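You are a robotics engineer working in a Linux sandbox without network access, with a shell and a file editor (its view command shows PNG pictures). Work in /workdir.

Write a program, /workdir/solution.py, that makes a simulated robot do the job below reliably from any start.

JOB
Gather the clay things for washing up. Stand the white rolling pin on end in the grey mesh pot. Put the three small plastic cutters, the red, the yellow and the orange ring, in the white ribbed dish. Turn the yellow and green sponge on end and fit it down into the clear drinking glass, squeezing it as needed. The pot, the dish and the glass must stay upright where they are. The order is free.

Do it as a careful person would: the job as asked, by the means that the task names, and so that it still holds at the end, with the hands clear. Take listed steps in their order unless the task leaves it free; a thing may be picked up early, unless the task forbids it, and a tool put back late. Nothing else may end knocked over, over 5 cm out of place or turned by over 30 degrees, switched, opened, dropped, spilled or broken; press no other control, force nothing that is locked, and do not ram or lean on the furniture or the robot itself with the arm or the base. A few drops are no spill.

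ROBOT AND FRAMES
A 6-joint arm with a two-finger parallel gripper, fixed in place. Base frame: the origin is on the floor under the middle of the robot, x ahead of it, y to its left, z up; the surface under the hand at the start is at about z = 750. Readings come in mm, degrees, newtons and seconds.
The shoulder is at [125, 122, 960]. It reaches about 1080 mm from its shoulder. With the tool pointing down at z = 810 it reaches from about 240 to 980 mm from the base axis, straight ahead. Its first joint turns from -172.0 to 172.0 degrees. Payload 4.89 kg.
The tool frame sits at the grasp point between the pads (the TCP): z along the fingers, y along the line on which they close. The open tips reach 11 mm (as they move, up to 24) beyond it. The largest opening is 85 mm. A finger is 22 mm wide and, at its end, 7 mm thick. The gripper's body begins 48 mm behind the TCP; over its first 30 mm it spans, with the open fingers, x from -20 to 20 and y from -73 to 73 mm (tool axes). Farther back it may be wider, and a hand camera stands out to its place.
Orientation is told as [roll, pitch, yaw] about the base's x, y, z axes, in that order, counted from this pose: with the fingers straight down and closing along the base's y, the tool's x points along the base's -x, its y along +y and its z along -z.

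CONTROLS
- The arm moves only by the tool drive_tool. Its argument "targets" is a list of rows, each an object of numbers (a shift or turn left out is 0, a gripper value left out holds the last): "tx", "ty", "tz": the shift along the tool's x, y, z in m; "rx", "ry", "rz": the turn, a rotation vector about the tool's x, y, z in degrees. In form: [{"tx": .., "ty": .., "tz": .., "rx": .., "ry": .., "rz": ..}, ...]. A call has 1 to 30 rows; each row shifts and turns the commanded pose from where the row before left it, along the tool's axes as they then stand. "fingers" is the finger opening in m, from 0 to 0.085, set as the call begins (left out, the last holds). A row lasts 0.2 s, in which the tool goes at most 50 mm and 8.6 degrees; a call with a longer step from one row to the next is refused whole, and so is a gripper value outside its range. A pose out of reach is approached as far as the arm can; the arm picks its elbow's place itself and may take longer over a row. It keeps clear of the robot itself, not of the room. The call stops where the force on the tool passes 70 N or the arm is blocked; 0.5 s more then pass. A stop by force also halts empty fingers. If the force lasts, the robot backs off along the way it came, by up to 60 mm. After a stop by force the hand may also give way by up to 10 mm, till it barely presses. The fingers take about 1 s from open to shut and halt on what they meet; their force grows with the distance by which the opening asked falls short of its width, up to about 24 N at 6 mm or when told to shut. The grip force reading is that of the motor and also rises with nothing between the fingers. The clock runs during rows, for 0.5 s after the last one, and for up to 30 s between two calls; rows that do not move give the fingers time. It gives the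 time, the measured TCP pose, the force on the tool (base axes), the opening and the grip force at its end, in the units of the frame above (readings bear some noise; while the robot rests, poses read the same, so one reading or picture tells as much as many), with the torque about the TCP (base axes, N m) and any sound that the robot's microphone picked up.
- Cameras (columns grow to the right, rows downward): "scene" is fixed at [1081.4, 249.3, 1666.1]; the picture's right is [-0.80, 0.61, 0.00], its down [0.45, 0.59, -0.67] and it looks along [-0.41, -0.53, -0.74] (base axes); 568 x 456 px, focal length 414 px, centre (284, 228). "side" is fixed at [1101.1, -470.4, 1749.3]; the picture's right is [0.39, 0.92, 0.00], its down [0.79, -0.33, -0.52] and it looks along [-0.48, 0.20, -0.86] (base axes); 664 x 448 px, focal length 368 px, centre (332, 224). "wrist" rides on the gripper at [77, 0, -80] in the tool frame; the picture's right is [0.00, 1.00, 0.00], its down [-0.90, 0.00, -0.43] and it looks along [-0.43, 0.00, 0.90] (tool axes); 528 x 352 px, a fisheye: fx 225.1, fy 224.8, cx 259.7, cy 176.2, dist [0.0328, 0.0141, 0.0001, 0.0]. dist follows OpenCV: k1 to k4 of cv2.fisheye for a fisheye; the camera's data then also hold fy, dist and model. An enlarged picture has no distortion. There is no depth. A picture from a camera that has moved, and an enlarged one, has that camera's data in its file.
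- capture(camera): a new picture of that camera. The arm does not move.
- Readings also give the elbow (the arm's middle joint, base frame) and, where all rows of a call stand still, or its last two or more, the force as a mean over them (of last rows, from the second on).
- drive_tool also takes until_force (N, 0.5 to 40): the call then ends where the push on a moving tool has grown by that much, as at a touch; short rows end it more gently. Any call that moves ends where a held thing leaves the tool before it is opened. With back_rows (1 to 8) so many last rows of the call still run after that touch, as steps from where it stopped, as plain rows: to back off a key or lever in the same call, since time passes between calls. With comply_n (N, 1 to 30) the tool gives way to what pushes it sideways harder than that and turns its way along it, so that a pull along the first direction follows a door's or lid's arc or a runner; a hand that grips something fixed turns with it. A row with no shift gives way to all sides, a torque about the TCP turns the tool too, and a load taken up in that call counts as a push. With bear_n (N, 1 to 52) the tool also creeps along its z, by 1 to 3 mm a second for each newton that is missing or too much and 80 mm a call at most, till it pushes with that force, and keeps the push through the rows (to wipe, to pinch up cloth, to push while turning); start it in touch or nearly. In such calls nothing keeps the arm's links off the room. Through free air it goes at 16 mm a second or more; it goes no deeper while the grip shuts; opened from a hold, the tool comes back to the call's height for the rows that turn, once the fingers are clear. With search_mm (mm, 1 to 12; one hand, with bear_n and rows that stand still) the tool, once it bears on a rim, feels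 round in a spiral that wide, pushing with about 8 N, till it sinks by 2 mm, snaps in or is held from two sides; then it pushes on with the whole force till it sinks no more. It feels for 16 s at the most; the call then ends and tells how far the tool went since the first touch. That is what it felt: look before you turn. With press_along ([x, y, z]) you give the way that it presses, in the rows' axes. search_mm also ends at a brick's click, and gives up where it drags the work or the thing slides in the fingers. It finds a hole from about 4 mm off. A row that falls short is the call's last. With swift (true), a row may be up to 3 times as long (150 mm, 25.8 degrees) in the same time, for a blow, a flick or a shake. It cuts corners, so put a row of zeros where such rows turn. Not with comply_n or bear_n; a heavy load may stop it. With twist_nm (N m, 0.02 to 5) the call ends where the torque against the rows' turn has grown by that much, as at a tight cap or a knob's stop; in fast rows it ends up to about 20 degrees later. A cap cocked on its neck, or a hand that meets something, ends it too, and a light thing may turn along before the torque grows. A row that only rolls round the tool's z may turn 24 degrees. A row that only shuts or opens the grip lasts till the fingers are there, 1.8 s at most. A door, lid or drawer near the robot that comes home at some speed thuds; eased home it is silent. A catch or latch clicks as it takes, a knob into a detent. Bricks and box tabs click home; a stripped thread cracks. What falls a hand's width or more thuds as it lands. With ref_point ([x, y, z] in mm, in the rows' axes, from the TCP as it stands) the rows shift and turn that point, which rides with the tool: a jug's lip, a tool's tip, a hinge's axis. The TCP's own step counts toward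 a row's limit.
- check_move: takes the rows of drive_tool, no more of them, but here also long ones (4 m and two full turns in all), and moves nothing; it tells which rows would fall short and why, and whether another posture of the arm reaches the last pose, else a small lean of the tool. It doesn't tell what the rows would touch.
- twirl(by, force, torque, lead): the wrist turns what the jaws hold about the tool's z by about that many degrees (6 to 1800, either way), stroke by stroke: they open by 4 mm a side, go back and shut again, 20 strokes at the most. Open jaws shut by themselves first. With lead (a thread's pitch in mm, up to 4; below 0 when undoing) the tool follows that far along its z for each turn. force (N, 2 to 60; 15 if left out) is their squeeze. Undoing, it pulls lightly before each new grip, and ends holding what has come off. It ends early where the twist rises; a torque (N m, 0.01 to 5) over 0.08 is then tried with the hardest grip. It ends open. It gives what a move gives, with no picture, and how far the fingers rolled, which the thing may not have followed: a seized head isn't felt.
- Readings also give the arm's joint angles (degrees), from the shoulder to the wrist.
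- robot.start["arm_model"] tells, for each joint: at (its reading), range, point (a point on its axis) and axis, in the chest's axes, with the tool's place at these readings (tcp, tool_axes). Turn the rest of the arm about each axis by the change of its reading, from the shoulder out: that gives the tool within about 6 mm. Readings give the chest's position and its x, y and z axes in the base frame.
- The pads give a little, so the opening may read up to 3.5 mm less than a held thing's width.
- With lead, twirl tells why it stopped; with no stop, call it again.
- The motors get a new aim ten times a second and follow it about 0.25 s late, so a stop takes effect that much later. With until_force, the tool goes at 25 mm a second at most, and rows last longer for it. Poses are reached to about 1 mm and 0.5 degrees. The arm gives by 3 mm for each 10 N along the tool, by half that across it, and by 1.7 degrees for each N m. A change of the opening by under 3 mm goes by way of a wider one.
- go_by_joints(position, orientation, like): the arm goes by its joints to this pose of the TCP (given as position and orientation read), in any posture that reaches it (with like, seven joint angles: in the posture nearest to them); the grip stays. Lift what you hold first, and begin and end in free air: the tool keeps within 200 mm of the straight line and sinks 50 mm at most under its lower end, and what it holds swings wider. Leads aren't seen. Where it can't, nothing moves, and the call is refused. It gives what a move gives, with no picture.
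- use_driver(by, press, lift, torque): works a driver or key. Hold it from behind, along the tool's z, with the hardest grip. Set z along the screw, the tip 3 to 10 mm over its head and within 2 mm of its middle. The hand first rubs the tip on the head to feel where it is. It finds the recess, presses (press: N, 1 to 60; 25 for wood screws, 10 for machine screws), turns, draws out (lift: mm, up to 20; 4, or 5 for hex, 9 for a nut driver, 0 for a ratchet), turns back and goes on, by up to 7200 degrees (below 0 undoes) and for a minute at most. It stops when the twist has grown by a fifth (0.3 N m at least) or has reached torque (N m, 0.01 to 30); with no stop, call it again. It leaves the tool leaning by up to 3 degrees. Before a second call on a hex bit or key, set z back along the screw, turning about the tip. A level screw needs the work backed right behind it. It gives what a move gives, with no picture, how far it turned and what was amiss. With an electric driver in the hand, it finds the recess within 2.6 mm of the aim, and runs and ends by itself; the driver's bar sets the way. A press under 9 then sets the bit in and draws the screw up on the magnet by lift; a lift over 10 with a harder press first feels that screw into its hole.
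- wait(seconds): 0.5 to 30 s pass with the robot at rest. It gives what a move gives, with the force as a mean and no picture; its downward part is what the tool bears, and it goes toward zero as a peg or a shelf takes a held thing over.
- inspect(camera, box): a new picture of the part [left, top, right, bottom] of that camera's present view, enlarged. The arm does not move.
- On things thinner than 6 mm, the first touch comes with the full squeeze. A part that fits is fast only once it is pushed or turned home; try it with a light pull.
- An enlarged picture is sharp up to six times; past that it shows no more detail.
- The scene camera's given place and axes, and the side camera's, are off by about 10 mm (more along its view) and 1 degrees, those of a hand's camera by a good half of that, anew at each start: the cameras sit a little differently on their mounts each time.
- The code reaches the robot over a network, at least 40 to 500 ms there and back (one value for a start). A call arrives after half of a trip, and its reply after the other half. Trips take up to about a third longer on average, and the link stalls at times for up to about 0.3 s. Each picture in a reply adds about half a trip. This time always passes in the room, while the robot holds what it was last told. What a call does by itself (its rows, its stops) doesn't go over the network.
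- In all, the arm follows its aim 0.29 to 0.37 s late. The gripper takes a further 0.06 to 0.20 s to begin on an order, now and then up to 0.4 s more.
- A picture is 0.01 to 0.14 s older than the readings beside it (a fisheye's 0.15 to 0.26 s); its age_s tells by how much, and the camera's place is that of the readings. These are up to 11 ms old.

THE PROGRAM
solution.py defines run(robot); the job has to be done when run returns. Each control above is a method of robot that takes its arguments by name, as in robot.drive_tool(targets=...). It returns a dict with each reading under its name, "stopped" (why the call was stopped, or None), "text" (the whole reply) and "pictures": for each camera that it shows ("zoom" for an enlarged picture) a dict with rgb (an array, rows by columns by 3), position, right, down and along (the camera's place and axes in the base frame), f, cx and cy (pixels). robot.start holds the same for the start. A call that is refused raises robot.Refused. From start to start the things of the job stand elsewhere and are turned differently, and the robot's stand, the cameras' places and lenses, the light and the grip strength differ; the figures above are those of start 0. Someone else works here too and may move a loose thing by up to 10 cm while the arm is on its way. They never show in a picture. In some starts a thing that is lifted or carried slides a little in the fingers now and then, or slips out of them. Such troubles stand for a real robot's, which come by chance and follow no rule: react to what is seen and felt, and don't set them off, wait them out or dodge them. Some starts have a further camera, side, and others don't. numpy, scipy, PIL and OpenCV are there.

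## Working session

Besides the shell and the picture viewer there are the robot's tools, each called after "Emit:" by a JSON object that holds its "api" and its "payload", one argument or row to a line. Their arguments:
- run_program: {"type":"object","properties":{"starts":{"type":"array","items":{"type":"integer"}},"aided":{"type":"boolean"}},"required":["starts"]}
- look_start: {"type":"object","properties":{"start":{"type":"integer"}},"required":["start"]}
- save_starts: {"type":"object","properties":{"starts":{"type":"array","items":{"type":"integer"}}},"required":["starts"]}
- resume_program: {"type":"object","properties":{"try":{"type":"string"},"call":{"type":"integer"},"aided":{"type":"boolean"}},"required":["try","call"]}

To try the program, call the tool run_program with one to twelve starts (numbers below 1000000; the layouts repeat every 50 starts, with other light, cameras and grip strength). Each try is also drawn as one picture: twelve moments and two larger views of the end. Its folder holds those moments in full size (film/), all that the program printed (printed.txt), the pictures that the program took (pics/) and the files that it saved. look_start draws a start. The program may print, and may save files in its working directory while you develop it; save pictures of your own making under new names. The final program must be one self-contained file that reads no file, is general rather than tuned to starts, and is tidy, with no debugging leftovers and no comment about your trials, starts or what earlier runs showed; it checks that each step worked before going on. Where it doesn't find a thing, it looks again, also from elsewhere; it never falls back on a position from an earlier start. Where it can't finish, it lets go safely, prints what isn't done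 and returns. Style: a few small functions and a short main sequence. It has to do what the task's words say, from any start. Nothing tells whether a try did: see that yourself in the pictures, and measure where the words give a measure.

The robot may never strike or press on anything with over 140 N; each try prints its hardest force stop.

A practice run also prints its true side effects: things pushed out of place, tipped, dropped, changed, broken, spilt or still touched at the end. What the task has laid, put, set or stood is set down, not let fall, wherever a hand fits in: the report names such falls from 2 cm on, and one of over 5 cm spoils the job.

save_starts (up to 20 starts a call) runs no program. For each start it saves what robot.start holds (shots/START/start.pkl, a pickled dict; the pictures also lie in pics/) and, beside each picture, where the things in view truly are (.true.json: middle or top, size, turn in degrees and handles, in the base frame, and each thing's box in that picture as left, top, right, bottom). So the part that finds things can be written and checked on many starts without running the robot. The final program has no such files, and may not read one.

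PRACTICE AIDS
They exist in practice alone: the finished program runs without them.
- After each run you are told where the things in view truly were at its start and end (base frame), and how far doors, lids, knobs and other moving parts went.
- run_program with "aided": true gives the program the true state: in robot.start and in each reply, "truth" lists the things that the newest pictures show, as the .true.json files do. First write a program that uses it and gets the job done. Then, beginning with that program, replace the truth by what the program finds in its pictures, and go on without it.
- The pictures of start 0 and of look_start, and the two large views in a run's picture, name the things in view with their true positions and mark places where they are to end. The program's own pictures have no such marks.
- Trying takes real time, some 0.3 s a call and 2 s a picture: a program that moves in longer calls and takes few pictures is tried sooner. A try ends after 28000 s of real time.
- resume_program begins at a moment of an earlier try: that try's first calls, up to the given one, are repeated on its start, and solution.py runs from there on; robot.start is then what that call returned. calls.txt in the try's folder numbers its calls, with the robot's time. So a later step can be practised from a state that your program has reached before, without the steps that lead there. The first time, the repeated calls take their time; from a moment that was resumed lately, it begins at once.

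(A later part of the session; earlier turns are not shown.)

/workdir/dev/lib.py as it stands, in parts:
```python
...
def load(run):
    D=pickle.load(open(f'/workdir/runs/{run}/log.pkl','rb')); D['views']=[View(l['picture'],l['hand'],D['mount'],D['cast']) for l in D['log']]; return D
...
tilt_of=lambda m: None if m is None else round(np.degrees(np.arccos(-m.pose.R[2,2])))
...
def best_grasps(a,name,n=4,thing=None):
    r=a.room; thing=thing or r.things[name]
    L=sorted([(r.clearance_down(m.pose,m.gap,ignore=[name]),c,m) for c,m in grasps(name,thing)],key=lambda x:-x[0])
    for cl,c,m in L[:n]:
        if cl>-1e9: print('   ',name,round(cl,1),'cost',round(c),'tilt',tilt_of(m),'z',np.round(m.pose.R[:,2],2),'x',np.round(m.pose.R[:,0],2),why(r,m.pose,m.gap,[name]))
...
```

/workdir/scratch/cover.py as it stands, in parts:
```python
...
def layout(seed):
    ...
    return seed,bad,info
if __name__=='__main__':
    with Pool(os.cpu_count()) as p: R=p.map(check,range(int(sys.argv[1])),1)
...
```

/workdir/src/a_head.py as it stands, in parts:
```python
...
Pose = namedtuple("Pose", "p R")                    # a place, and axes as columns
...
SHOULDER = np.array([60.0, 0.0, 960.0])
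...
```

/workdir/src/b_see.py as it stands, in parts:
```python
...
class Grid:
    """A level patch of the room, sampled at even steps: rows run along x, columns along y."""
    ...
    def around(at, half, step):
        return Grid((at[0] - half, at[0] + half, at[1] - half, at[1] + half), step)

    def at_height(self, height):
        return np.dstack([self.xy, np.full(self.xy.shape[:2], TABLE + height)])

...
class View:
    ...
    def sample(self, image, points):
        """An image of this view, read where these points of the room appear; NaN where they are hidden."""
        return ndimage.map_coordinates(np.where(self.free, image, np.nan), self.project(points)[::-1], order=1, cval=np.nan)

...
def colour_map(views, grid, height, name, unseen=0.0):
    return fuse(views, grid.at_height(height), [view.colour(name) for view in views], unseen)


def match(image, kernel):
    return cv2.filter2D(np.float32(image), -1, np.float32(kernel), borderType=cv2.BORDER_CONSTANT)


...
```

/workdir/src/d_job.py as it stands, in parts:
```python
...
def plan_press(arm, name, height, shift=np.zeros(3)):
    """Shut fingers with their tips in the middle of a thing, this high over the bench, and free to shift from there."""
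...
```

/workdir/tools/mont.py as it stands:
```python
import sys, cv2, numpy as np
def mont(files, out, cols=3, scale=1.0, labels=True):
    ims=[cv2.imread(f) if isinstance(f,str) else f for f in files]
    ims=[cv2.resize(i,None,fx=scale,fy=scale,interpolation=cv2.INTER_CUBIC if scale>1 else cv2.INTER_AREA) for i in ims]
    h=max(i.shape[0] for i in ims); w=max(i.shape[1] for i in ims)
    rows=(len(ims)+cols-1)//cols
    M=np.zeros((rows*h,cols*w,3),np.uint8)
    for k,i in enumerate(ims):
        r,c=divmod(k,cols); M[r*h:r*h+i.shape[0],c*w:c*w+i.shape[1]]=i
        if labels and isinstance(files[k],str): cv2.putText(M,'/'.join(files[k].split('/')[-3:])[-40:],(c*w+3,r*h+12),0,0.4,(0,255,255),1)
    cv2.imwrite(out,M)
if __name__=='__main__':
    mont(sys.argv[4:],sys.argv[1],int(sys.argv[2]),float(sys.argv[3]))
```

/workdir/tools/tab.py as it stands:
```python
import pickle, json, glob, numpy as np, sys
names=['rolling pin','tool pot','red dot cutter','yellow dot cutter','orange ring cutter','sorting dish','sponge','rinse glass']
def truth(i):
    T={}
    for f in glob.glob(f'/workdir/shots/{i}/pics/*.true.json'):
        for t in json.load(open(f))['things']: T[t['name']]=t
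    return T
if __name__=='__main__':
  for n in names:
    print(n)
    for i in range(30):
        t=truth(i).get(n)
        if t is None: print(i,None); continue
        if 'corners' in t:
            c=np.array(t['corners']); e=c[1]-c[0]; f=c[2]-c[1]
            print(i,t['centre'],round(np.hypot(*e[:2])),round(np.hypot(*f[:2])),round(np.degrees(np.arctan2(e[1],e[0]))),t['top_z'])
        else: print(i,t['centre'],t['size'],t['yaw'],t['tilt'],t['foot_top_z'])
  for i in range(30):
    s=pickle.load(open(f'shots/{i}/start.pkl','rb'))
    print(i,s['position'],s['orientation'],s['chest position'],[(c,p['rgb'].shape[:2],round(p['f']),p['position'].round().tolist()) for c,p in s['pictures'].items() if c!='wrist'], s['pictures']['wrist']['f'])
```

Emit:
{"api": "run_program", "payload": {
  "starts": [15,12,1,28,2,3],
  "aided": true
}}

```text
start 15: the program ran to its end; ended at 370 s after 160 calls; force stops 0; side effects: none; picture: runs/019_start15/film.png
truly, at the start (base frame, mm): rolling pin middle [619.0, -509.0, 764.0], turned 41.0 degrees; tool pot middle [480.0, -510.0, 799.0], turned -90.0 degrees; red dot cutter middle [624.0, -343.0, 756.0], turned -90.0 degrees; sorting dish middle [1037.0, -347.0, 773.0], turned -3.0 degrees; yellow dot cutter middle [631.0, -366.0, 756.0], turned -105.0 degrees; orange ring cutter middle [547.0, -359.0, 755.0], turned -67.0 degrees; sponge middle [1040.0, -7.0, 766.0]; rinse glass middle [997.0, -231.0, 796.0], turned 11.0 degrees; oval steel scraper middle [495.0, -401.0, 752.0], turned 8.0 degrees; black clay patty middle [496.0, -357.0, 753.0]; daisy charm middle [471.0, -229.0, 758.0], turned -90.0 degrees
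truly, at the end (base frame, mm): rolling pin middle [480.0, -511.0, 866.0], turned 86.0 degrees; tool pot middle [480.0, -510.0, 799.0], turned -90.0 degrees; sorting dish middle [1037.0, -347.0, 773.0], turned -3.0 degrees; yellow dot cutter middle [1030.0, -342.0, 765.0], turned 155.0 degrees; orange ring cutter middle [1056.0, -355.0, 763.0], turned 30.0 degrees; sponge middle [997.0, -231.0, 810.0]; rinse glass middle [997.0, -231.0, 796.0], turned 11.0 degrees; oval steel scraper middle [495.0, -401.0, 752.0], turned 8.0 degrees; black clay patty middle [496.0, -357.0, 753.0]; ball stylus middle [620.0, -553.0, 755.0], turned 41.0 degrees; dark purple clay offcut middle [686.0, -303.0, 775.0]; needle tool middle [656.0, -554.0, 754.0], turned 25.0 degrees; wrapped purple clay block middle [692.0, -311.0, 760.0], turned -86.0 degrees; daisy charm middle [471.0, -229.0, 758.0], turned -90.0 degrees; chain-nose pliers middle [686.0, -590.0, 756.0], turned -90.0 degrees; two-flower charm middle [482.0, -214.0, 758.0], turned -150.0 degrees
truly, parts that move: UV lamp start key slides from 0 (shut) to 2 (open) mm: -0 at the start, -0 to -0 on the way, -0 at the end; UV lamp drawer slides from 0 (shut) to 85 (open) mm: 0 at the start, 0 to 0 on the way, 0 at the end; pliers handle turns from 0 (shut) to 14 (open) degrees: -0 at the start, -0 to -0 on the way, -0 at the end

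start 12: the program ran to its end; ended at 331 s after 144 calls; force stops 0; side effects: none; picture: runs/019_start12/film.png
truly, at the start (base frame, mm): rolling pin middle [619.0, -459.0, 764.0], turned 41.0 degrees; tool pot middle [469.0, -503.0, 799.0], turned 174.0 degrees; red dot cutter middle [624.0, -293.0, 756.0], turned -90.0 degrees; sorting dish middle [1025.0, -77.0, 773.0], turned 50.0 degrees; yellow dot cutter middle [631.0, -316.0, 756.0], turned -105.0 degrees; orange ring cutter middle [541.0, -309.0, 755.0], turned -159.0 degrees; sponge middle [1059.0, 67.0, 766.0]; rinse glass middle [886.0, -47.0, 796.0], turned -85.0 degrees; cream clay bead middle [577.0, 41.0, 753.0], turned -80.0 degrees; pink clay bead middle [579.0, 28.0, 753.0], turned -105.0 degrees; cream clay bead middle [591.0, 36.0, 753.0], turned -20.0 degrees; cream clay bead middle [593.0, 50.0, 753.0], turned -40.0 degrees; pink clay bead middle [593.0, 19.0, 753.0], turned -138.0 degrees; cream clay bead middle [601.0, 29.0, 753.0], turned 10.0 degrees; pink clay bead middle [604.0, 42.0, 753.0], turned -80.0 degrees; large white clay block middle [627.0, -32.0, 762.0]
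truly, at the end (base frame, mm): rolling pin middle [619.0, -459.0, 764.0], turned 41.0 degrees; tool pot middle [469.0, -503.0, 799.0], turned 174.0 degrees; red dot cutter middle [1043.0, -87.0, 764.0], turned -30.0 degrees; sorting dish middle [1026.0, -77.0, 773.0], turned 50.0 degrees; yellow dot cutter middle [1015.0, -82.0, 764.0], turned -59.0 degrees; orange ring cutter middle [1042.0, -70.0, 763.0], turned -154.0 degrees; sponge middle [887.0, -48.0, 846.0]; rinse glass middle [886.0, -47.0, 796.0], turned -85.0 degrees; yellow clay lump middle [816.0, -65.0, 757.0]; pink baked pendant middle [807.0, -139.0, 752.0], turned -50.0 degrees; pink baked pendant middle [813.0, -190.0, 752.0], turned 80.0 degrees; lid of the box for ear hooks middle [862.0, -238.0, 759.0], turned -58.0 degrees; empty box for ear hooks middle [862.0, -238.0, 755.0], turned -58.0 degrees; white baked pendant middle [767.0, -175.0, 752.0], turned -80.0 degrees; baked white round middle [778.0, -12.0, 751.0], turned -90.0 degrees; baked white round middle [796.0, 6.0, 751.0], turned -90.0 degrees
truly, parts that move: UV lamp start key slides from 0 (shut) to 2 (open) mm: -0 at the start, -0 to -0 on the way, -0 at the end; UV lamp drawer slides from 0 (shut) to 85 (open) mm: 0 at the start, 0 to 0 on the way, 0 at the end; pliers handle turns from 0 (shut) to 14 (open) degrees: -0 at the start, -0 to -0 on the way, -0 at the end
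trouble: there is no room to get at the sponge
trouble: a pose is out of reach
trouble: a pose is out of reach
trouble: a pose is out of reach
trouble: a pose is out of reach
trouble: a pose is out of reach
trouble: a pose is out of reach
trouble: a pose is out of reach
trouble: a pose is out of reach
trouble: a pose is out of reach
trouble: a pose is out of reach
trouble: a pose is out of reach
trouble: a pose is out of reach
trouble: a pose is out of reach
trouble: a pose is out of reach
trouble: a pose is out of reach
trouble: a pose is out of reach
trouble: a pose is out of reach
trouble: a pose is out of reach
trouble: a pose is out of reach
trouble: a pose is out of reach
trouble: a pose is out of reach
not done: the sponge is not in the glass
not done: the pin is not in the pot

start 1: the program ran to its end; ended at 365 s after 155 calls; force stops 0; side effects: none; picture: runs/019_start1/film.png
truly, at the start (base frame, mm): rolling pin middle [569.0, -459.0, 764.0], turned 41.0 degrees; tool pot middle [410.0, -449.0, 799.0], turned -161.0 degrees; sorting dish middle [995.0, -110.0, 773.0], turned 169.0 degrees; yellow dot cutter middle [581.0, -316.0, 756.0], turned -105.0 degrees; sponge middle [904.0, 47.0, 766.0]; rinse glass middle [984.0, -267.0, 796.0], turned 163.0 degrees
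truly, at the end (base frame, mm): rolling pin middle [413.0, -450.0, 866.0], turned 47.0 degrees; tool pot middle [410.0, -449.0, 799.0], turned -161.0 degrees; red dot cutter middle [1013.0, -119.0, 764.0], turned -30.0 degrees; sorting dish middle [995.0, -110.0, 773.0], turned 170.0 degrees; yellow dot cutter middle [988.0, -106.0, 764.0], turned -117.0 degrees; orange ring cutter middle [1012.0, -103.0, 763.0], turned -109.0 degrees; sponge middle [984.0, -268.0, 810.0]; rinse glass middle [984.0, -267.0, 796.0], turned 164.0 degrees; oval steel scraper middle [445.0, -351.0, 752.0], turned 8.0 degrees; black clay patty middle [446.0, -307.0, 753.0]; ball stylus middle [570.0, -503.0, 755.0], turned 41.0 degrees; dark purple clay offcut middle [636.0, -253.0, 775.0]; daisy charm middle [421.0, -179.0, 758.0], turned -90.0 degrees; two-flower charm middle [432.0, -164.0, 758.0], turned -150.0 degrees; needle tool middle [606.0, -504.0, 754.0], turned 25.0 degrees; wrapped purple clay block middle [642.0, -261.0, 760.0], turned -86.0 degrees
truly, parts that move: UV lamp start key slides from 0 (shut) to 2 (open) mm: -0 at the start, -0 to -0 on the way, -0 at the end; UV lamp drawer slides from 0 (shut) to 85 (open) mm: 0 at the start, 0 to 0 on the way, 0 at the end; pliers handle turns from 0 (shut) to 14 (open) degrees: -0 at the start, -0 to -0 on the way, -0 at the end

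start 28: the program ran to its end; ended at 297 s after 135 calls; force stops 0; side effects: none; picture: runs/019_start28/film.png
truly, at the start (base frame, mm): rolling pin middle [619.0, -409.0, 764.0], turned 41.0 degrees; tool pot middle [469.0, -484.0, 799.0], turned -1.0 degrees; red dot cutter middle [624.0, -243.0, 756.0], turned -90.0 degrees; sorting dish middle [1022.0, -10.0, 773.0], turned -151.0 degrees; yellow dot cutter middle [631.0, -266.0, 756.0], turned -105.0 degrees; orange ring cutter middle [578.0, -235.0, 755.0], turned 80.0 degrees; sponge middle [1040.0, 306.0, 766.0]; rinse glass middle [781.0, 168.0, 796.0], turned -67.0 degrees; clay scale tare button middle [554.0, 330.0, 769.0], slid to -0.0 (shut 0.0, open 2.0); sheeter thickness dial middle [590.0, 553.0, 855.0], turned to 0.0 degrees (shut 0.0, open 100.0); clay scale middle [640.0, 385.0, 759.0], turned -90.0 degrees; clear bead tray middle [626.0, 111.0, 753.0], turned -90.0 degrees; daisy charm middle [456.0, -26.0, 758.0], turned -90.0 degrees; daisy charm middle [474.0, -26.0, 758.0], turned -90.0 degrees; daisy charm middle [491.0, -23.0, 758.0], turned -90.0 degrees; daisy charm middle [441.0, -37.0, 758.0], turned -90.0 degrees
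truly, at the end (base frame, mm): rolling pin middle [619.0, -409.0, 764.0], turned 41.0 degrees; tool pot middle [469.0, -484.0, 799.0], turned -1.0 degrees; sorting dish middle [1022.0, -10.0, 773.0], turned -151.0 degrees; orange ring cutter middle [1029.0, -29.0, 763.0], turned 122.0 degrees; sponge middle [781.0, 167.0, 835.0]; rinse glass middle [781.0, 168.0, 796.0], turned -67.0 degrees; bead jar lid middle [944.0, 244.0, 816.0], turned -110.0 degrees; findings jar lid middle [905.0, 308.0, 801.0], turned -98.0 degrees; findings jar middle [905.0, 308.0, 776.0], turned -98.0 degrees; bead jar middle [944.0, 244.0, 784.0], turned -110.0 degrees; baked white round middle [813.0, 81.0, 751.0], turned -90.0 degrees; baked white round middle [796.0, 56.0, 751.0], turned -90.0 degrees; clear bead tray middle [626.0, 111.0, 753.0], turned -90.0 degrees; pink clay bead middle [618.0, 95.0, 753.0], turned 30.0 degrees; clay scale middle [640.0, 385.0, 759.0], turned -90.0 degrees; yellow clay lump middle [816.0, -15.0, 757.0]
truly, parts that move: clay scale tare button slides from 0 (shut) to 2 (open) mm: -0 at the start, -0 to -0 on the way, -0 at the end; sheeter thickness dial turns from 0 (shut) to 100 (open) degrees: 0 at the start, 0 to 0 on the way, 0 at the end; UV lamp start key slides from 0 (shut) to 2 (open) mm: -0 at the start, -0 to -0 on the way, -0 at the end; UV lamp drawer slides from 0 (shut) to 85 (open) mm: 0 at the start, 0 to 0 on the way, 0 at the end; pliers handle turns from 0 (shut) to 14 (open) degrees: -0 at the start, -0 to -0 on the way, -0 at the end; dial turns from 0 (shut) to 355 (open) degrees: 0 at the start, 0 to 0 on the way, 0 at the end
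trouble: a pose is out of reach
trouble: a pose is out of reach
trouble: a pose is out of reach
trouble: a pose is out of reach
trouble: a pose is out of reach
trouble: a pose is out of reach
trouble: a pose is out of reach
trouble: a pose is out of reach
trouble: a pose is out of reach
trouble: a pose is out of reach
trouble: a pose is out of reach
trouble: a pose is out of reach
trouble: a pose is out of reach
trouble: a pose is out of reach
trouble: a pose is out of reach
trouble: a pose is out of reach
trouble: a pose is out of reach
trouble: a pose is out of reach
trouble: a pose is out of reach
trouble: a pose is out of reach
trouble: a pose is out of reach
trouble: a pose is out of reach
trouble: a pose is out of reach
not done: the sponge is not in the glass
not done: the pin is not in the pot

start 2: the program ran to its end; ended at 413 s after 187 calls; force stops 0; side effects: none; picture: runs/019_start2/film.png
truly, at the start (base frame, mm): rolling pin middle [569.0, -409.0, 764.0], turned 41.0 degrees; tool pot middle [430.0, -410.0, 799.0], turned -90.0 degrees; red dot cutter middle [574.0, -243.0, 756.0], turned -90.0 degrees; sorting dish middle [930.0, -240.0, 773.0], turned 40.0 degrees; yellow dot cutter middle [581.0, -266.0, 756.0], turned -105.0 degrees; orange ring cutter middle [447.0, -476.0, 755.0], turned -122.0 degrees; sponge middle [1004.0, -37.0, 766.0]; rinse glass middle [889.0, 61.0, 796.0], turned 110.0 degrees; daisy charm middle [421.0, -129.0, 758.0], turned -90.0 degrees; two-flower charm middle [432.0, -114.0, 758.0], turned -150.0 degrees; two-flower charm middle [440.0, -98.0, 758.0], turned -60.0 degrees; daisy charm middle [414.0, -112.0, 758.0], turned -90.0 degrees; daisy charm middle [422.0, -95.0, 758.0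], turned -90.0 degrees; baking tile middle [464.0, -111.0, 753.0], turned -90.0 degrees; two-flower charm middle [451.0, -81.0, 758.0], turned -100.0 degrees; daisy charm middle [434.0, -80.0, 758.0], turned -90.0 degrees
truly, at the end (base frame, mm): rolling pin middle [429.0, -410.0, 866.0], turned 147.0 degrees; tool pot middle [430.0, -410.0, 799.0], turned -90.0 degrees; sorting dish middle [930.0, -240.0, 773.0], turned 40.0 degrees; orange ring cutter middle [910.0, -240.0, 763.0], turned -71.0 degrees; sponge middle [889.0, 61.0, 809.0]; rinse glass middle [889.0, 61.0, 796.0], turned 110.0 degrees; oval steel scraper middle [445.0, -301.0, 752.0], turned 8.0 degrees; black clay patty middle [446.0, -257.0, 753.0]; ball stylus middle [570.0, -453.0, 755.0], turned 41.0 degrees; dark purple clay offcut middle [636.0, -203.0, 775.0]; needle tool middle [606.0, -455.0, 754.0], turned 25.0 degrees; wrapped purple clay block middle [642.0, -211.0, 760.0], turned -86.0 degrees; chain-nose pliers middle [636.0, -490.0, 756.0], turned -90.0 degrees; resin brush middle [695.0, -320.0, 755.0], turned 88.0 degrees; baking tile middle [464.0, -111.0, 753.0], turned -90.0 degrees; resin jar lid middle [765.0, -250.0, 801.0], turned -98.0 degrees
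truly, parts that move: UV lamp start key slides from 0 (shut) to 2 (open) mm: -0 at the start, -0 to -0 on the way, -0 at the end; UV lamp drawer slides from 0 (shut) to 85 (open) mm: 0 at the start, 0 to 0 on the way, 0 at the end; pliers handle turns from 0 (shut) to 14 (open) degrees: -0 at the start, -0 to -0 on the way, -0 at the end
trouble: stopped in row 3: the held thing left the tool; the commanded pose is now the measured one
trouble: the pin does not stay in view

start 3: the program ran to its end; ended at 364 s after 154 calls; force stops 0; side effects: none; picture: runs/019_start3/film.png
truly, at the start (base frame, mm): rolling pin middle [569.0, -409.0, 764.0], turned 41.0 degrees; tool pot middle [417.0, -424.0, 799.0], turned -3.0 degrees; red dot cutter middle [574.0, -243.0, 756.0], turned -90.0 degrees; sorting dish middle [998.0, -240.0, 773.0], turned -90.0 degrees; yellow dot cutter middle [581.0, -266.0, 756.0], turned -105.0 degrees; orange ring cutter middle [426.0, -350.0, 755.0], turned -62.0 degrees; sponge middle [733.0, 131.0, 766.0]; rinse glass middle [886.0, -38.0, 796.0], turned 115.0 degrees; large white clay block middle [577.0, 18.0, 762.0]; small white clay block middle [561.0, -3.0, 756.0]; plain black clay disc middle [524.0, -38.0, 758.0]; tan clay lump middle [607.0, -26.0, 757.0]; plain black clay disc middle [506.0, -20.0, 758.0]; purple clay slab middle [576.0, -38.0, 755.0]; plain black clay disc middle [511.0, -34.0, 758.0]; small clear tub middle [621.0, 5.0, 758.0], turned -125.0 degrees
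truly, at the end (base frame, mm): rolling pin middle [417.0, -424.0, 866.0], turned 166.0 degrees; tool pot middle [417.0, -424.0, 799.0], turned -3.0 degrees; red dot cutter middle [1000.0, -239.0, 764.0], turned 178.0 degrees; sorting dish middle [998.0, -240.0, 773.0], turned -90.0 degrees; yellow dot cutter middle [987.0, -239.0, 764.0], turned -85.0 degrees; orange ring cutter middle [1010.0, -257.0, 763.0], turned 12.0 degrees; sponge middle [886.0, -38.0, 809.0]; rinse glass middle [886.0, -38.0, 796.0], turned 115.0 degrees; oval steel scraper middle [445.0, -301.0, 752.0], turned 8.0 degrees; black clay patty middle [446.0, -257.0, 753.0]; ball stylus middle [570.0, -453.0, 755.0], turned 41.0 degrees; needle tool middle [606.0, -454.0, 754.0], turned 25.0 degrees; dark purple clay offcut middle [636.0, -203.0, 775.0]; chain-nose pliers middle [636.0, -490.0, 756.0], turned -90.0 degrees; wrapped purple clay block middle [642.0, -211.0, 760.0], turned -86.0 degrees; daisy charm middle [421.0, -129.0, 758.0], turned -90.0 degrees
truly, parts that move: UV lamp start key slides from 0 (shut) to 2 (open) mm: -0 at the start, -0 to -0 on the way, -0 at the end; UV lamp drawer slides from 0 (shut) to 85 (open) mm: 0 at the start, 0 to 0 on the way, 0 at the end; pliers handle turns from 0 (shut) to 14 (open) degrees: -0 at the start, -0 to -0 on the way, -0 at the end
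```

```bash
cd /workdir && cat > scratch/t2.py <<'EOF'
exec(open('/workdir/scratch/cover.py').read().replace("__name__=='__main__'","0"))
a,off=layout(2); best_grasps(a,'orange',5)
a,off=layout(9); best_grasps(a,'sponge',5); print(tilt_of(plan_press(a,'sponge',24)), np.hypot(*(a.room.things['sponge'].at-SHOULDER)[:2]))
EOF
timeout 300 python3 scratch/t2.py
```

```text
    orange -2.3 cost 10 tilt 6 z [ 0.04 -0.1  -0.99] x [-0.36  0.93 -0.1 ] (np.float64(-2.3), 'pot', 'up', 0, 'ball', [0.0, 0.0, -68.0, 20.0], '')
    orange -2.3 cost 11 tilt 6 z [ 0.06 -0.08 -0.99] x [-0.59  0.8  -0.1 ] (np.float64(-2.3), 'pot', 'up', 0, 'ball', [0.0, 0.0, -68.0, 20.0], '')
    orange -3.9 cost 10 tilt 6 z [ 0.08 -0.07 -0.99] x [-0.78  0.62 -0.1 ] (np.float64(-3.9), 'pot', 'up', 0, 'ball', [6.0, 13.0, -72.0, 12.0], '')
    orange -4.0 cost 6 tilt 0 z [ 0.  0. -1.] x [-0.59  0.81  0.  ] (np.float64(6.0), 'wall', 'up', 125, 'ball', 'arm10', '')
    orange -4.0 cost 6 tilt 0 z [ 0.  0. -1.] x [-0.78  0.62  0.  ] (np.float64(4.5), 'pot', 'up', 0, 'ball', [6.0, 24.0, -22.0, 12.0], '')
30 1003.3118206347548
```

```bash
cd /workdir && cat > tools/lg <<'EOF'
#!/bin/sh
# lg run from-pattern to-pattern
grep -v " capture \| inspect " /workdir/runs/$1/log.txt | awk -v a="$2" -v b="$3" '$0~a{p=1} p{print} p&&$0~b&&b!=""{exit}' | sed 's/stopped in row/STOP/; s/the force on the tool changed by as much as was aske/force/; s/Pose(\[[^]]*\] z\[[^]]*\] x\[[^]]*\])\]$/../' | cut -c1-${W:-170}
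EOF
chmod +x tools/lg; tools/lg 019_start12 "put_away orange" "pose is out"; tools/lg 019_start2 "put_away sponge" "" | head -75
```

```text
  >> put_away orange = True
107 t231.4 cpu0.3 rows7  [984.0, 112.8, 940.8] [0, 15, 150] F [0.5, 0.5, 1.1] gap 21.8 0.0   
  >> spot sponge = Find(0.91 [1059.   67.  766.] y128 [90 60 32])
  >> plan_grasp sponge = None
  >> plan_drag = [-38.6  10.4   0. ]
109 t238.2 cpu4.6 rows5 {'fingers': 0.0} [1052.7, 69.9, 904.8] [0, 30, 160] F [-0.3, -0.1, -1.1] gap 0.0 22.4   
110 t244.5 cpu0.0 rows27 {'until_force': 6} [1052.6, 69.9, 799.6] [0, 30, 160] F [-0.7, 0.8, 4.5] gap 0.0 18.9   
  >> lower = 0.10
111 t247.2 cpu0.0 rows9 {'until_force': 9} [1014.8, 78.9, 799.9] [0, 30, 160] F [1.4, -1.0, 3.7] gap 0.0 19.2   
      truth sponge [1026.0, 74.0, 767.0] None None 788.0
112 t249.7 cpu0.0 rows8  [1013.7, 79.6, 904.8] [0, 30, 160] F [-0.3, -0.3, 0.2] gap 0.0 21.3   
      truth sponge [1023.0, 75.0, 766.0] None None 782.0
113 t252.0 cpu0.4 rows5  [943.4, 120.2, 939.3] [0, 15, 150] F [0.2, -0.2, -0.2] gap 0.0 21.5   
  >> spot sponge = Find(0.91 [1022.4   76.4  766. ] y124 [90 60 32])
  >> draw_nearer = None
  >> plan_grasp sponge = None
  !! line_up ['sponge'] there is no room to get at the sponge
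115 t258.1 cpu3.6 rows7  [843.5, 24.3, 970.6] [0, 15, 120] F [0.5, -1.2, 0.8] gap 0.0 22.4   
  >> spot glass = Find(0.67 [885.5 -46.5 842. ] y0 None)
  >> showing sponge = 0.00
  >> is_in sponge = False
118 t261.7 cpu0.3 rows7  [946.1, 121.7, 937.8] [0, 15, 150] F [0.3, -0.3, 0.4] gap 0.0 22.2   
  >> spot sponge = Find(0.91 [1022.9   76.9  766. ] y124 [90 60 32])
  >> plan_grasp sponge = None
  >> plan_drag = [-40.   0.   0.]
120 t268.4 cpu4.6 rows4 {'fingers': 0.0} [1020.0, 80.3, 903.1] [0, 20, 160] F [0.0, 0.4, 0.0] gap 0.0 22.5   
121 t274.7 cpu0.0 rows27 {'until_force': 6} [1020.0, 78.7, 800.0] [0, 20, 160] F [0.3, -0.1, 3.8] gap 0.0 19.4   
  >> lower = 0.15
122 t277.4 cpu0.0 rows9 {'until_force': 9} [981.1, 78.3, 800.1] [0, 20, 160] F [1.2, -0.2, 4.2] gap 0.0 19.2   
      truth sponge [989.0, 75.0, 767.0] None None 787.0
123 t279.8 cpu0.0 rows8  [979.8, 77.6, 902.9] [0, 20, 160] F [-0.1, -1.0, 0.2] gap 0.0 22.1   
      truth sponge [986.0, 76.0, 766.0] None None 782.0
124 t281.8 cpu0.3 rows4  [905.5, 120.2, 939.4] [0, 15, 150] F [0.0, -0.9, -0.3] gap 0.0 22.1   
  >> spot sponge = Find(0.91 [984.9  77.4 766. ] y126 [90 60 32])
  >> draw_nearer = None
  >> plan_grasp sponge = [Pose([971.9  95.2 777.7] z[ 0.25 -0.34 -0.91] x[ 0.53 -0.73  0.42]) 76 ..
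126 t288.5 cpu4.0 rows7 {'fingers': 0.076} [971.9, 94.5, 895.9] [0, 25, 126] F [-0.8, -0.4, 0.2] gap 76.0 0.1   
  >> spot sponge = Find(0.91 [985.4  77.9 766. ] y126 [90 60 32])
  >> plan_grasp sponge = [Pose([972.4  95.7 777.7] z[ 0.25 -0.34 -0.91] x[ 0.53 -0.73  0.42]) 76 ..
128 t294.3 cpu3.8 rows4 {'fingers': 0.076} [973.5, 96.0, 895.5] [0, 25, 126] F [0.1, 0.0, -0.4] gap 76.0 0.1   
129 t298.9 cpu0.0 rows12 {'until_force': 5} [972.9, 95.2, 807.6] [0, 25, 126] F [0.4, 0.6, -0.1] gap 76.0 0.1   
  >> spot sponge = Find(0.88 [984.4  76.9 766. ] y126 [90 60 32])
  >> low_look sponge = True
  >> line_up sponge = [Pose([972.4  95.7 777.7] z[ 0.25 -0.34 -0.91] x[ 0.53 -0.73  0.42]) 76 ..
131 t305.4 cpu3.7 rows8 {'until_force': 4} [973.2, 96.1, 776.1] [0, 25, 126] F [-0.3, 0.0, 0.3] gap 76.0 0.0   
  >> lower = -0.31
132 t307.9 cpu0.0 rows1 {'fingers': 0.03} [973.4, 96.7, 779.7] [0, 25, 126] F [-0.7, 0.4, 5.1] gap 32.7 11.4   
      truth sponge [989.0, 75.0, 766.0] None None 782.0
133 t310.6 cpu0.0 rows9  [973.0, 95.1, 907.0] [0, 25, 126] F [-0.2, -1.1, -0.8] gap 32.2 9.3   
      truth sponge [988.0, 73.0, 888.0] None None 907.0
      inhand sponge [4.7 0.9 7.4] ax [-0.99  0.08 -0.11]
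  >> is_held sponge = True
  >> plan_release sponge = [Pose([885.5 -58.2 872. ] z[ 0.    0.91 -0.42] x[ 0.   -0.42 -0.91]) 70 ..
135 t316.6 cpu0.6 rows21  [887.0, -57.8, 946.5] [0, -65, 90] F [-0.3, -0.7, 0.0] gap 32.2 8.8   
      truth sponge [886.0, -39.0, 920.0] None None 969.0
      inhand sponge [4.5 1.  7.2] ax [0.   1.   0.02]
  >> spot glass = Find(0.52 [886. -46. 842.] y0 None)
  >> plan_release sponge = [Pose([886.  -57.7 872. ] z[ 0.    0.91 -0.42] x[ 0.   -0.42 -0.91]) 70 ..
137 t319.2 cpu0.5 rows4  [887.0, -57.7, 946.6] [0, -65, 90] F [0.2, 0.2, -0.4] gap 32.2 9.3   
      inhand sponge [4.5 1.  7.1] ax [0.   1.   0.02]
138 t322.0 cpu0.0 rows7 {'until_force': 5} [886.4, -57.6, 899.3] [0, -65, 90] F [-0.1, 0.0, 1.0] gap 32.2 9.8   
      truth sponge [886.0, -40.0, 873.0] None None 922.0
      inhand sponge [4.3 0.4 6. ] ax [-0.03  1.    0.02]
  >> spot glass = Find(0.50 [886.5 -44.  842. ] y0 None)
  >> low_look glass = True
  >> line_up glass = [Pose([886.  -57.7 872. ] z[ 0.    0.91 -0.42] x[ 0.   -0.42 -0.91]) 70 ..
140 t324.9 cpu0.2 rows7 {'until_force': 5} [887.0, -57.7, 872.1] [0, -65, 90] F [0.5, 0.2, 0.6] gap 32.2 9.4   
      truth sponge [886.0, -41.0, 846.0] None None 895.0
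      inhand sponge [4.  1.  5.1] ax [0.21 0.98 0.05]
  >> lower = 0.02
  >> is_held sponge = True
142 t327.2 cpu0.1 rows1 {'fingers': 0.07} [887.0, -57.8, 872.3] [0, -65, 90] F [-0.4, 0.0, 0.3] gap 69.8 0.0   
      truth sponge [887.0, -48.0, 846.0] None None 894.0
      inhand sponge [ 4.3 -0.  -1.8] ax [-0.9   0.01 -0.44]
143 t329.1 cpu0.0 rows5  [886.1, -108.6, 895.9] [0, -65, 90] F [-0.2, -0.1, -0.7] gap 69.8 0.1  SHORT 
144 t330.8 cpu0.0 rows3  [882.7, -106.7, 933.3] [0, -65, 89] F [0.5, 0.0, 0.6] gap 69.8 0.0   
  !! is_in ['sponge'] a pose is out of reach
  >> put_away sponge = True
137 t292.2 cpu0.1 rows22  [532.6, -408.1, 956.7] [0, 0, -180] F [-0.4, 0.4, 0.4] gap 0.1 16.3   
  >> spot pin = Find(0.85 [ 568.5 -408.5  764. ] y40 [225  28  28])
  >> plan_grasp pin = [Pose([ 579.9 -398.8  776.7] z[-0.49 -0.42 -0.77] x[-0.58 -0.5   0.64]) 39 ..
139 t301.7 cpu2.7 rows30 {'fingers': 0.039} [562.1, -402.6, 909.4] [-23, 21, -15] F [0.0, -0.2, 0.2] gap 38.7 0.0   
140 t305.4 cpu0.0 rows15 {'fingers': 0.039} [579.8, -398.2, 902.8] [0, 40, 41] F [-0.1, 0.6, 1.4] gap 38.7 0.1   
  >> spot pin = Find(0.82 [ 559.  -416.5  764. ] y40 [225  28  28])
142 t310.3 cpu2.8 rows7  [644.3, -363.4, 940.9] [0, 15, 30] F [0.3, -0.9, 0.0] gap 38.7 0.0   
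  >> spot pin = Find(0.85 [ 569.5 -407.5  764. ] y40 [225  28  28])
  >> plan_grasp pin = [Pose([ 580.9 -397.8  776.7] z[-0.49 -0.42 -0.77] x[-0.58 -0.5   0.64]) 39 ..
144 t315.2 cpu2.7 rows7 {'fingers': 0.039} [580.7, -397.6, 903.6] [0, 40, 40] F [-0.6, -0.3, -0.2] gap 38.7 0.1   
  >> spot pin = Find(0.82 [ 560.  -415.5  764. ] y40 [225  28  28])
146 t319.8 cpu2.4 rows7  [645.9, -363.4, 939.7] [0, 15, 30] F [-0.3, 0.0, 0.0] gap 38.7 0.0   
  >> spot pin = Find(0.85 [ 569. -408.  764.] y40 [225  28  28])
  >> plan_grasp pin = [Pose([ 580.4 -398.3  776.7] z[-0.49 -0.42 -0.77] x[-0.58 -0.5   0.64]) 39 ..
148 t324.2 cpu2.3 rows7 {'fingers': 0.039} [579.6, -397.7, 902.9] [0, 40, 41] F [0.3, 1.1, -0.3] gap 38.7 0.1   
  >> spot pin = Find(0.81 [ 559.5 -416.   764. ] y40 [225  28  28])
150 t329.0 cpu2.7 rows7  [645.8, -363.3, 940.1] [0, 15, 30] F [-0.3, -0.2, 0.9] gap 38.7 0.0   
  >> spot pin = Find(0.85 [ 568.5 -408.5  764. ] y40 [225  28  28])
  >> plan_grasp pin = [Pose([ 579.9 -398.8  776.7] z[-0.49 -0.42 -0.77] x[-0.58 -0.5   0.64]) 39 ..
152 t333.9 cpu2.6 rows7 {'fingers': 0.039} [580.5, -398.9, 902.9] [0, 40, 40] F [0.6, 0.4, 0.4] gap 38.7 0.1   
  >> spot pin = Find(0.80 [ 560.5 -415.   764. ] y40 [225  28  28])
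154 t338.7 cpu2.6 rows7  [645.2, -364.2, 940.6] [0, 15, 30] F [0.0, -0.4, -0.4] gap 38.7 0.0   
  >> spot pin = Find(0.84 [ 565.  -410.5  764. ] y40 [225  28  28])
  !! line_up ['pin'] the pin does not stay in view
156 t343.7 cpu2.6 rows8  [522.1, -410.8, 1077.9] [0, 15, 0] F [-0.3, 0.6, 0.0] gap 38.7 0.0   
  >> spot pot = Find(0.45 [ 429.5 -409.5  848. ] y0 None)
  >> showing pin = 570.17
  >> is_in pin = False
159 t346.8 cpu0.4 rows8  [641.3, -365.9, 940.7] [0, 15, 30] F [0.7, 0.2, -1.0] gap 38.7 0.1   
  >> spot pin = Find(0.84 [ 569. -408.  764.] y40 [225  28  28])
  >> plan_grasp pin = [Pose([ 580.4 -398.3  776.7] z[-0.49 -0.42 -0.77] x[-0.58 -0.5   0.64]) 39 ..
161 t351.7 cpu2.8 rows7 {'fingers': 0.039} [580.5, -397.4, 903.8] [0, 40, 40] F [0.4, 0.3, -0.2] gap 38.7 0.0   
  >> spot pin = Find(0.81 [ 559.5 -416.   764. ] y40 [225  28  28])
163 t356.5 cpu2.6 rows7  [644.5, -363.3, 939.9] [0, 15, 30] F [0.4, -0.2, 0.3] gap 38.7 0.0   
  >> spot pin = Find(0.85 [ 568.5 -408.5  764. ] y40 [225  28  28])
  >> plan_grasp pin = [Pose([ 579.9 -398.8  776.7] z[-0.49 -0.42 -0.77] x[-0.58 -0.5   0.64]) 39 ..
165 t361.2 cpu2.5 rows7 {'fingers': 0.039} [579.8, -397.9, 902.1] [0, 40, 40] F [0.3, 0.6, -0.2] gap 38.7 0.2   
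  >> spot pin = Find(0.81 [ 559.  -416.5  764. ] y40 [225  28  28])
167 t365.7 cpu2.3 rows7  [645.4, -364.4, 939.4] [0, 15, 30] F [0.1, -0.6, -0.2] gap 38.7 0.0   
  >> spot pin = Find(0.84 [ 563.5 -412.   764. ] y40 [225  28  28])
  >> plan_grasp pin = [Pose([ 574.9 -402.3  776.7] z[-0.49 -0.42 -0.77] x[-0.58 -0.5   0.64]) 39 ..
169 t370.4 cpu2.5 rows7 {'fingers': 0.039} [574.0, -402.1, 902.7] [0, 40, 40] F [-0.8, 0.1, -0.4] gap 38.7 0.1   
  >> spot pin = Find(0.79 [ 560.  -415.5  764. ] y40 [225  28  28])
  >> plan_grasp pin = [Pose([ 571.4 -405.8  776.7] z[-0.49 -0.42 -0.77] x[-0.58 -0.5   0.64]) 39 ..
171 t374.8 cpu2.8 rows4 {'fingers': 0.039} [570.0, -405.5, 902.8] [0, 40, 40] F [1.0, -0.4, -0.2] gap 38.7 0.1   
172 t379.4 cpu0.0 rows13 {'until_force': 5} [571.6, -404.5, 805.9] [0, 40, 40] F [-0.7, 0.4, 0.0] gap 38.7 0.1   
  >> spot pin = Find(0.58 [ 558.  -417.5  764. ] y40 [225  28  28])
  >> low_look pin = True
  >> line_up pin = [Pose([ 571.4 -405.8  776.7] z[-0.49 -0.42 -0.77] x[-0.58 -0.5   0.64]) 39 ..
174 t384.0 cpu2.2 rows8 {'until_force': 4} [571.3, -405.6, 775.5] [0, 40, 40] F [-0.4, 0.4, -1.0] gap 38.7 0.0   
  >> lower = -0.23
175 t385.2 cpu0.0 rows1 {'fingers': 0.0} [571.3, -405.6, 775.7] [0, 40, 40] F [0.0, 0.1, 0.5] gap 27.8 20.3   
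176 t387.7 cpu0.0 rows9  [570.9, -404.7, 906.1] [0, 40, 40] F [-0.4, -0.1, -1.0] gap 27.8 20.8   
      truth rolling pin [568.0, -407.0, 894.0] 40.0 2 [880.0, 909.0]
      inhand rolling pin [-11.3   0.1  -0.6] elev 0 vs 0
  >> is_held pin = True
  >> plan_release pin = [Pose([ 417.6 -405.2  881.5] z[ 0.72 -0.26 -0.64] x[-0.6   0.22 -0.77]) 46 ..
177 t393.7 cpu0.7 rows23  [417.5, -405.1, 1006.9] [0, -50, -20] F [-0.6, -0.4, -0.7] gap 27.8 20.7   
      truth rolling pin [430.0, -410.0, 1002.0] -19.0 88 [890.0, 1115.0]
      inhand rolling pin [-10.1  -0.4   0.8] elev 76 vs 90
  >> spot pot = Find(0.60 [ 430.  -410.5  848. ] y0 None)
  >> plan_release pin = [Pose([ 417.5 -408.3  881.5] z[ 0.75 -0.13 -0.64] x[-0.63  0.11 -0.77]) 46 ..
179 t395.8 cpu0.5 rows4  [417.7, -408.5, 1007.3] [0, -50, -10] F [0.9, 0.0, -1.8] gap 27.8 21.1   
      inhand rolling pin [-10.7   0.    1.9] elev 78 vs 90
180 t398.3 cpu0.0 rows6 {'until_force': 5} [417.9, -407.8, 962.0] [0, -50, -10] F [-0.6, -0.7, -1.6] gap 27.8 20.6   
      truth rolling pin [432.0, -410.0, 957.0] -8.0 88 [844.0, 1070.0]
      inhand rolling pin [-10.    0.3   1.6] elev 78 vs 90
  >> spot pot = Find(0.53 [ 427.5 -410.   848. ] y0 None)
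  >> low_look pot = True
  >> line_up pot = [Pose([ 417.5 -408.3  881.5] z[ 0.75 -0.13 -0.64] x[-0.63  0.11 -0.77]) 46 ..
182 t404.4 cpu0.2 rows24 {'until_force': 2.5} [418.1, -408.2, 871.2] [0, -50, -10] F [0.2, 0.4, 0.4] gap 27.8 21.0 STOP 24: the force on the tool changed by as much as wa
      truth rolling pin [432.0, -411.0, 867.0] -8.0 88 [754.0, 980.0]
      inhand rolling pin [-10.8  -0.3   1.5] elev 78 vs 90
  >> lower = -10.30
```

```bash
cd /workdir && grep -h "inhand sponge" runs/019_*/log.txt | awk 'NR%5==1'; grep -h "inhand roll" runs/019_*/log.txt | awk 'NR%5==1';  tools/lg 019_start2 "" "put_away sponge" | grep -B12 -A22 "left the tool" | head -60
```

```text
      inhand sponge [ 3.6 -0.   9. ] ax [-1.    0.03 -0.08]
      inhand sponge [15.8 -0.1  0.8] ax [ 0.19 -0.98 -0.03]
      inhand sponge [4.  1.  5.1] ax [0.21 0.98 0.05]
      inhand sponge [ 5.3 -0.5  7.2] ax [-0.03 -1.    0.01]
      inhand sponge [6.  0.1 7.9] ax [-0.02 -1.    0.  ]
      inhand sponge [ 4.3 -0.2  7.2] ax [ 0.01 -1.    0.01]
      inhand sponge [6.8 0.  9.1] ax [ 0.98  0.02 -0.2 ]
      inhand sponge [15.5  0.6  1.4] ax [ 0.72 -0.7   0.01]
      inhand rolling pin [-4.1  0.3 -0. ] elev 0 vs 0
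      inhand rolling pin [-1.9 -0.3  0.2] elev 76 vs 90
      inhand rolling pin [-1.8  0.3  0.2] elev 76 vs 90
      inhand rolling pin [-10.    0.3   1.6] elev 78 vs 90
      inhand rolling pin [-2.3 -0.1  0. ] elev 76 vs 90
66 t123.6 cpu0.0 rows8 {'until_force': 4} [578.9, -263.7, 779.8] [0, 0, 60] F [0.4, -0.8, -1.0] gap 23.9 0.1   
  >> lower = 0.16
67 t124.9 cpu0.0 rows1 {'fingers': 0.0} [578.9, -263.9, 780.8] [0, 0, 60] F [0.9, -0.9, 2.9] gap 12.4 21.1   
68 t127.4 cpu0.0 rows9  [578.6, -263.4, 911.0] [0, 0, 60] F [0.2, -0.2, 0.4] gap 12.4 21.1   
      truth yellow dot cutter [578.0, -266.0, 886.0] -22.0 91 [879.0, 894.0]
  >> is_held yellow = True
  >> plan_release yellow = [Pose([ 935. -232.  784.] z[ 0.07  0.12 -0.99] x[-0.5  -0.86 -0.14]) 17 ..
69 t132.6 cpu1.5 rows15  [935.1, -230.0, 909.5] [0, -8, 60] F [-0.5, -0.7, 0.3] gap 12.4 21.1   
      truth yellow dot cutter [937.0, -230.0, 885.0] -71.0 83 [877.0, 893.0]
  >> spot dish = Find(0.76 [ 928.5 -241.   796. ] y0 None)
  >> plan_release yellow = [Pose([ 934.  -231.5  784. ] z[ 0.07  0.12 -0.99] x[-0.5  -0.86 -0.14]) 17 ..
71 t136.3 cpu2.2 rows4  [934.0, -229.9, 910.2] [0, -8, 60] F [-0.6, 0.8, 0.9] gap 12.4 20.7   
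72 t137.7 cpu0.0 rows13 {'until_force': 5} [933.2, -231.2, 895.9] [0, -8, 60] F [1.0, -0.6, -1.0] gap 0.0 16.4 STOP 3: the held thing left the tool; the commanded pose is
      truth yellow dot cutter [924.0, -220.0, 764.0] -3.0 90 [758.0, 771.0]
  !! line_up ['dish'] STOP 3: the held thing left the tool; the commanded pose is now the measured one
73 t138.6 cpu0.0 rows1  [933.3, -231.1, 909.7] [0, -8, 60] F [-0.5, 0.6, 0.3] gap 0.0 16.9   
  >> is_held yellow = False
74 t141.5 cpu0.4 rows9  [928.6, -159.0, 927.8] [0, 15, 90] F [0.4, -0.6, 0.1] gap 0.0 16.2   
  >> spot dish = Find(0.82 [ 929.  -240.5  796. ] y0 None)
  >> showing yellow = 129.07
  >> is_in yellow = True
  >> put_away yellow = True
77 t146.8 cpu0.4 rows19  [524.2, -433.1, 940.1] [0, 15, 30] F [-0.1, -0.6, 0.1] gap 0.0 15.9   
  >> spot orange = Find(0.95 [ 446.4 -475.6  757. ] y0 [18.5 18.5 13. ])
  >> plan_grasp orange = [Pose([ 446.4 -475.6  779. ] z[ 0.  0. -1.] x[-0.5   0.87  0.  ]) 27 ..
81 t153.0 cpu1.3 rows19 {'fingers': 0.027} [446.7, -475.3, 904.0] [0, 0, -60] F [0.6, 0.0, -0.4] gap 27.0 0.1   
  >> spot orange = Find(0.57 [ 448.  -479.8  757. ] y5 [18.7 12.1 13. ])
  >> plan_grasp orange = [Pose([ 448.  -479.8  779. ] z[ 0.  0. -1.] x[-0.71  0.71  0.  ]) 27 ..
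85 t156.7 cpu1.8 rows4 {'fingers': 0.027} [447.8, -479.7, 903.3] [0, 0, -45] F [-1.0, 0.7, 0.6] gap 27.0 0.0   
86 t161.2 cpu0.0 rows12 {'until_force': 5} [447.6, -480.4, 809.2] [0, 0, -45] F [0.9, 0.4, 0.2] gap 27.0 0.1   
  >> spot orange = None
  >> low_look orange = True
  >> line_up orange = [Pose([ 448.  -479.8  779. ] z[ 0.  0. -1.] x[-0.71  0.71  0.  ]) 27 ..
90 t163.9 cpu0.0 rows8 {'until_force': 4} [448.6, -480.1, 778.4] [0, 0, -45] F [0.2, 0.5, 0.2] gap 27.0 0.0   
  >> lower = -0.12
91 t165.4 cpu0.0 rows1 {'fingers': 0.0} [448.6, -480.1, 778.5] [0, 0, -45] F [-0.7, -1.1, -0.1] gap 17.3 20.2   
92 t167.9 cpu0.0 rows9  [448.3, -479.4, 910.2] [0, 0, -45] F [0.1, 1.1, 0.3] gap 17.3 20.8   
```

```bash
cd /workdir && cat > scratch/t2.py <<'EOF'
import re
for run in sorted(__import__('glob').glob('/workdir/runs/019_*')):
    L=open(run+'/log.txt').read().split('\n'); T={}; out=[]
    N={'pin':'rolling pin','pot':'tool pot','red':'red dot cutter','yellow':'yellow dot cutter','orange':'orange ring cutter','dish':'sorting dish','sponge':'sponge','glass':'rinse glass'}
    for i,l in enumerate(L):
        m=re.match(r'\s+truth (.*?) \[(.*?)\]',l)
        if m: T[m[1]]=[float(x) for x in m[2].split(',')]
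        if 'low_look' in l:
            n=l.split()[2]; m=re.search(r'Find\((\S+) \[\s*(\S+)\s+(\S+)',L[i-1])
            out.append(f"{n} {m[1]} ({float(m[2])-T[N[n]][0]:.0f},{float(m[3])-T[N[n]][1]:.0f})" if m else n+' NONE')
    print(run[-8:],'; '.join(out))
EOF
python3 scratch/t2.py; cat > scratch/t3.py <<'EOF'
exec(open('/workdir/dev/lib.py').read())
D=load('019_start2'); ims=[]
for v,l in zip(D['views'],D['log']):
    if l['n'] in (138,141,173):
        g=Grid.around((569,-409),150,1); c=colour_map([v],g,14,'pin',0.5)
        im=np.dstack([np.nan_to_num(v.sample(v.picture['rgb'][...,k].astype('f4'),g.at_height(14))) for k in (2,1,0)]).astype('u1')
        ims.append(np.vstack([im,np.dstack([np.uint8(c*255)]*3)]))
cv2.imwrite('/workdir/scratch/h.png',np.hstack(ims))
EOF
timeout 100 python3 scratch/t3.py
```

```text
9_start1 red 1.00 (0,3); dish 0.60 (1,0); yellow 0.99 (0,1); dish 0.67 (0,1); orange 0.61 (0,-0); dish 0.59 (0,-1); sponge 0.87 (0,-0); glass 0.55 (0,-2); pin 0.63 (-10,-9); pot 0.45 (-1,0)
_start12 red 0.98 (-0,4); dish 0.65 (-0,2); yellow 0.97 (-1,3); dish NONE; orange 0.97 (1,2); dish 0.60 (2,0); sponge 0.88 (-2,1); glass 0.50 (0,3)
_start15 red 0.99 (-0,3); dish NONE; yellow 1.00 (0,1); dish NONE; orange 0.97 (0,-1); dish NONE; sponge 0.85 (-1,1); glass 0.60 (2,-2); pin 0.67 (-6,-6); pot 0.57 (-2,0)
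9_start2 red 0.99 (-1,3); dish 0.56 (-0,-2); yellow 0.98 (-1,2); orange NONE; dish 0.64 (-2,0); sponge 0.81 (-2,-2); glass 0.61 (0,0); pin 0.58 (-11,-8); pot 0.53 (-2,0)
_start28 red 1.00 (-1,3); dish 0.59 (-0,1); yellow 0.99 (-1,1); dish 0.51 (-1,0); orange 0.97 (-1,1); dish 0.57 (0,0); sponge 0.92 (-0,-0); glass NONE
9_start3 red 0.99 (-1,4); dish 0.62 (-0,1); yellow 0.99 (0,1); dish 0.52 (2,2); orange 0.71 (0,1); dish 0.64 (0,2); sponge 0.83 (0,2); glass NONE; pin 0.61 (-10,-8); pot 0.45 (-2,2)
```

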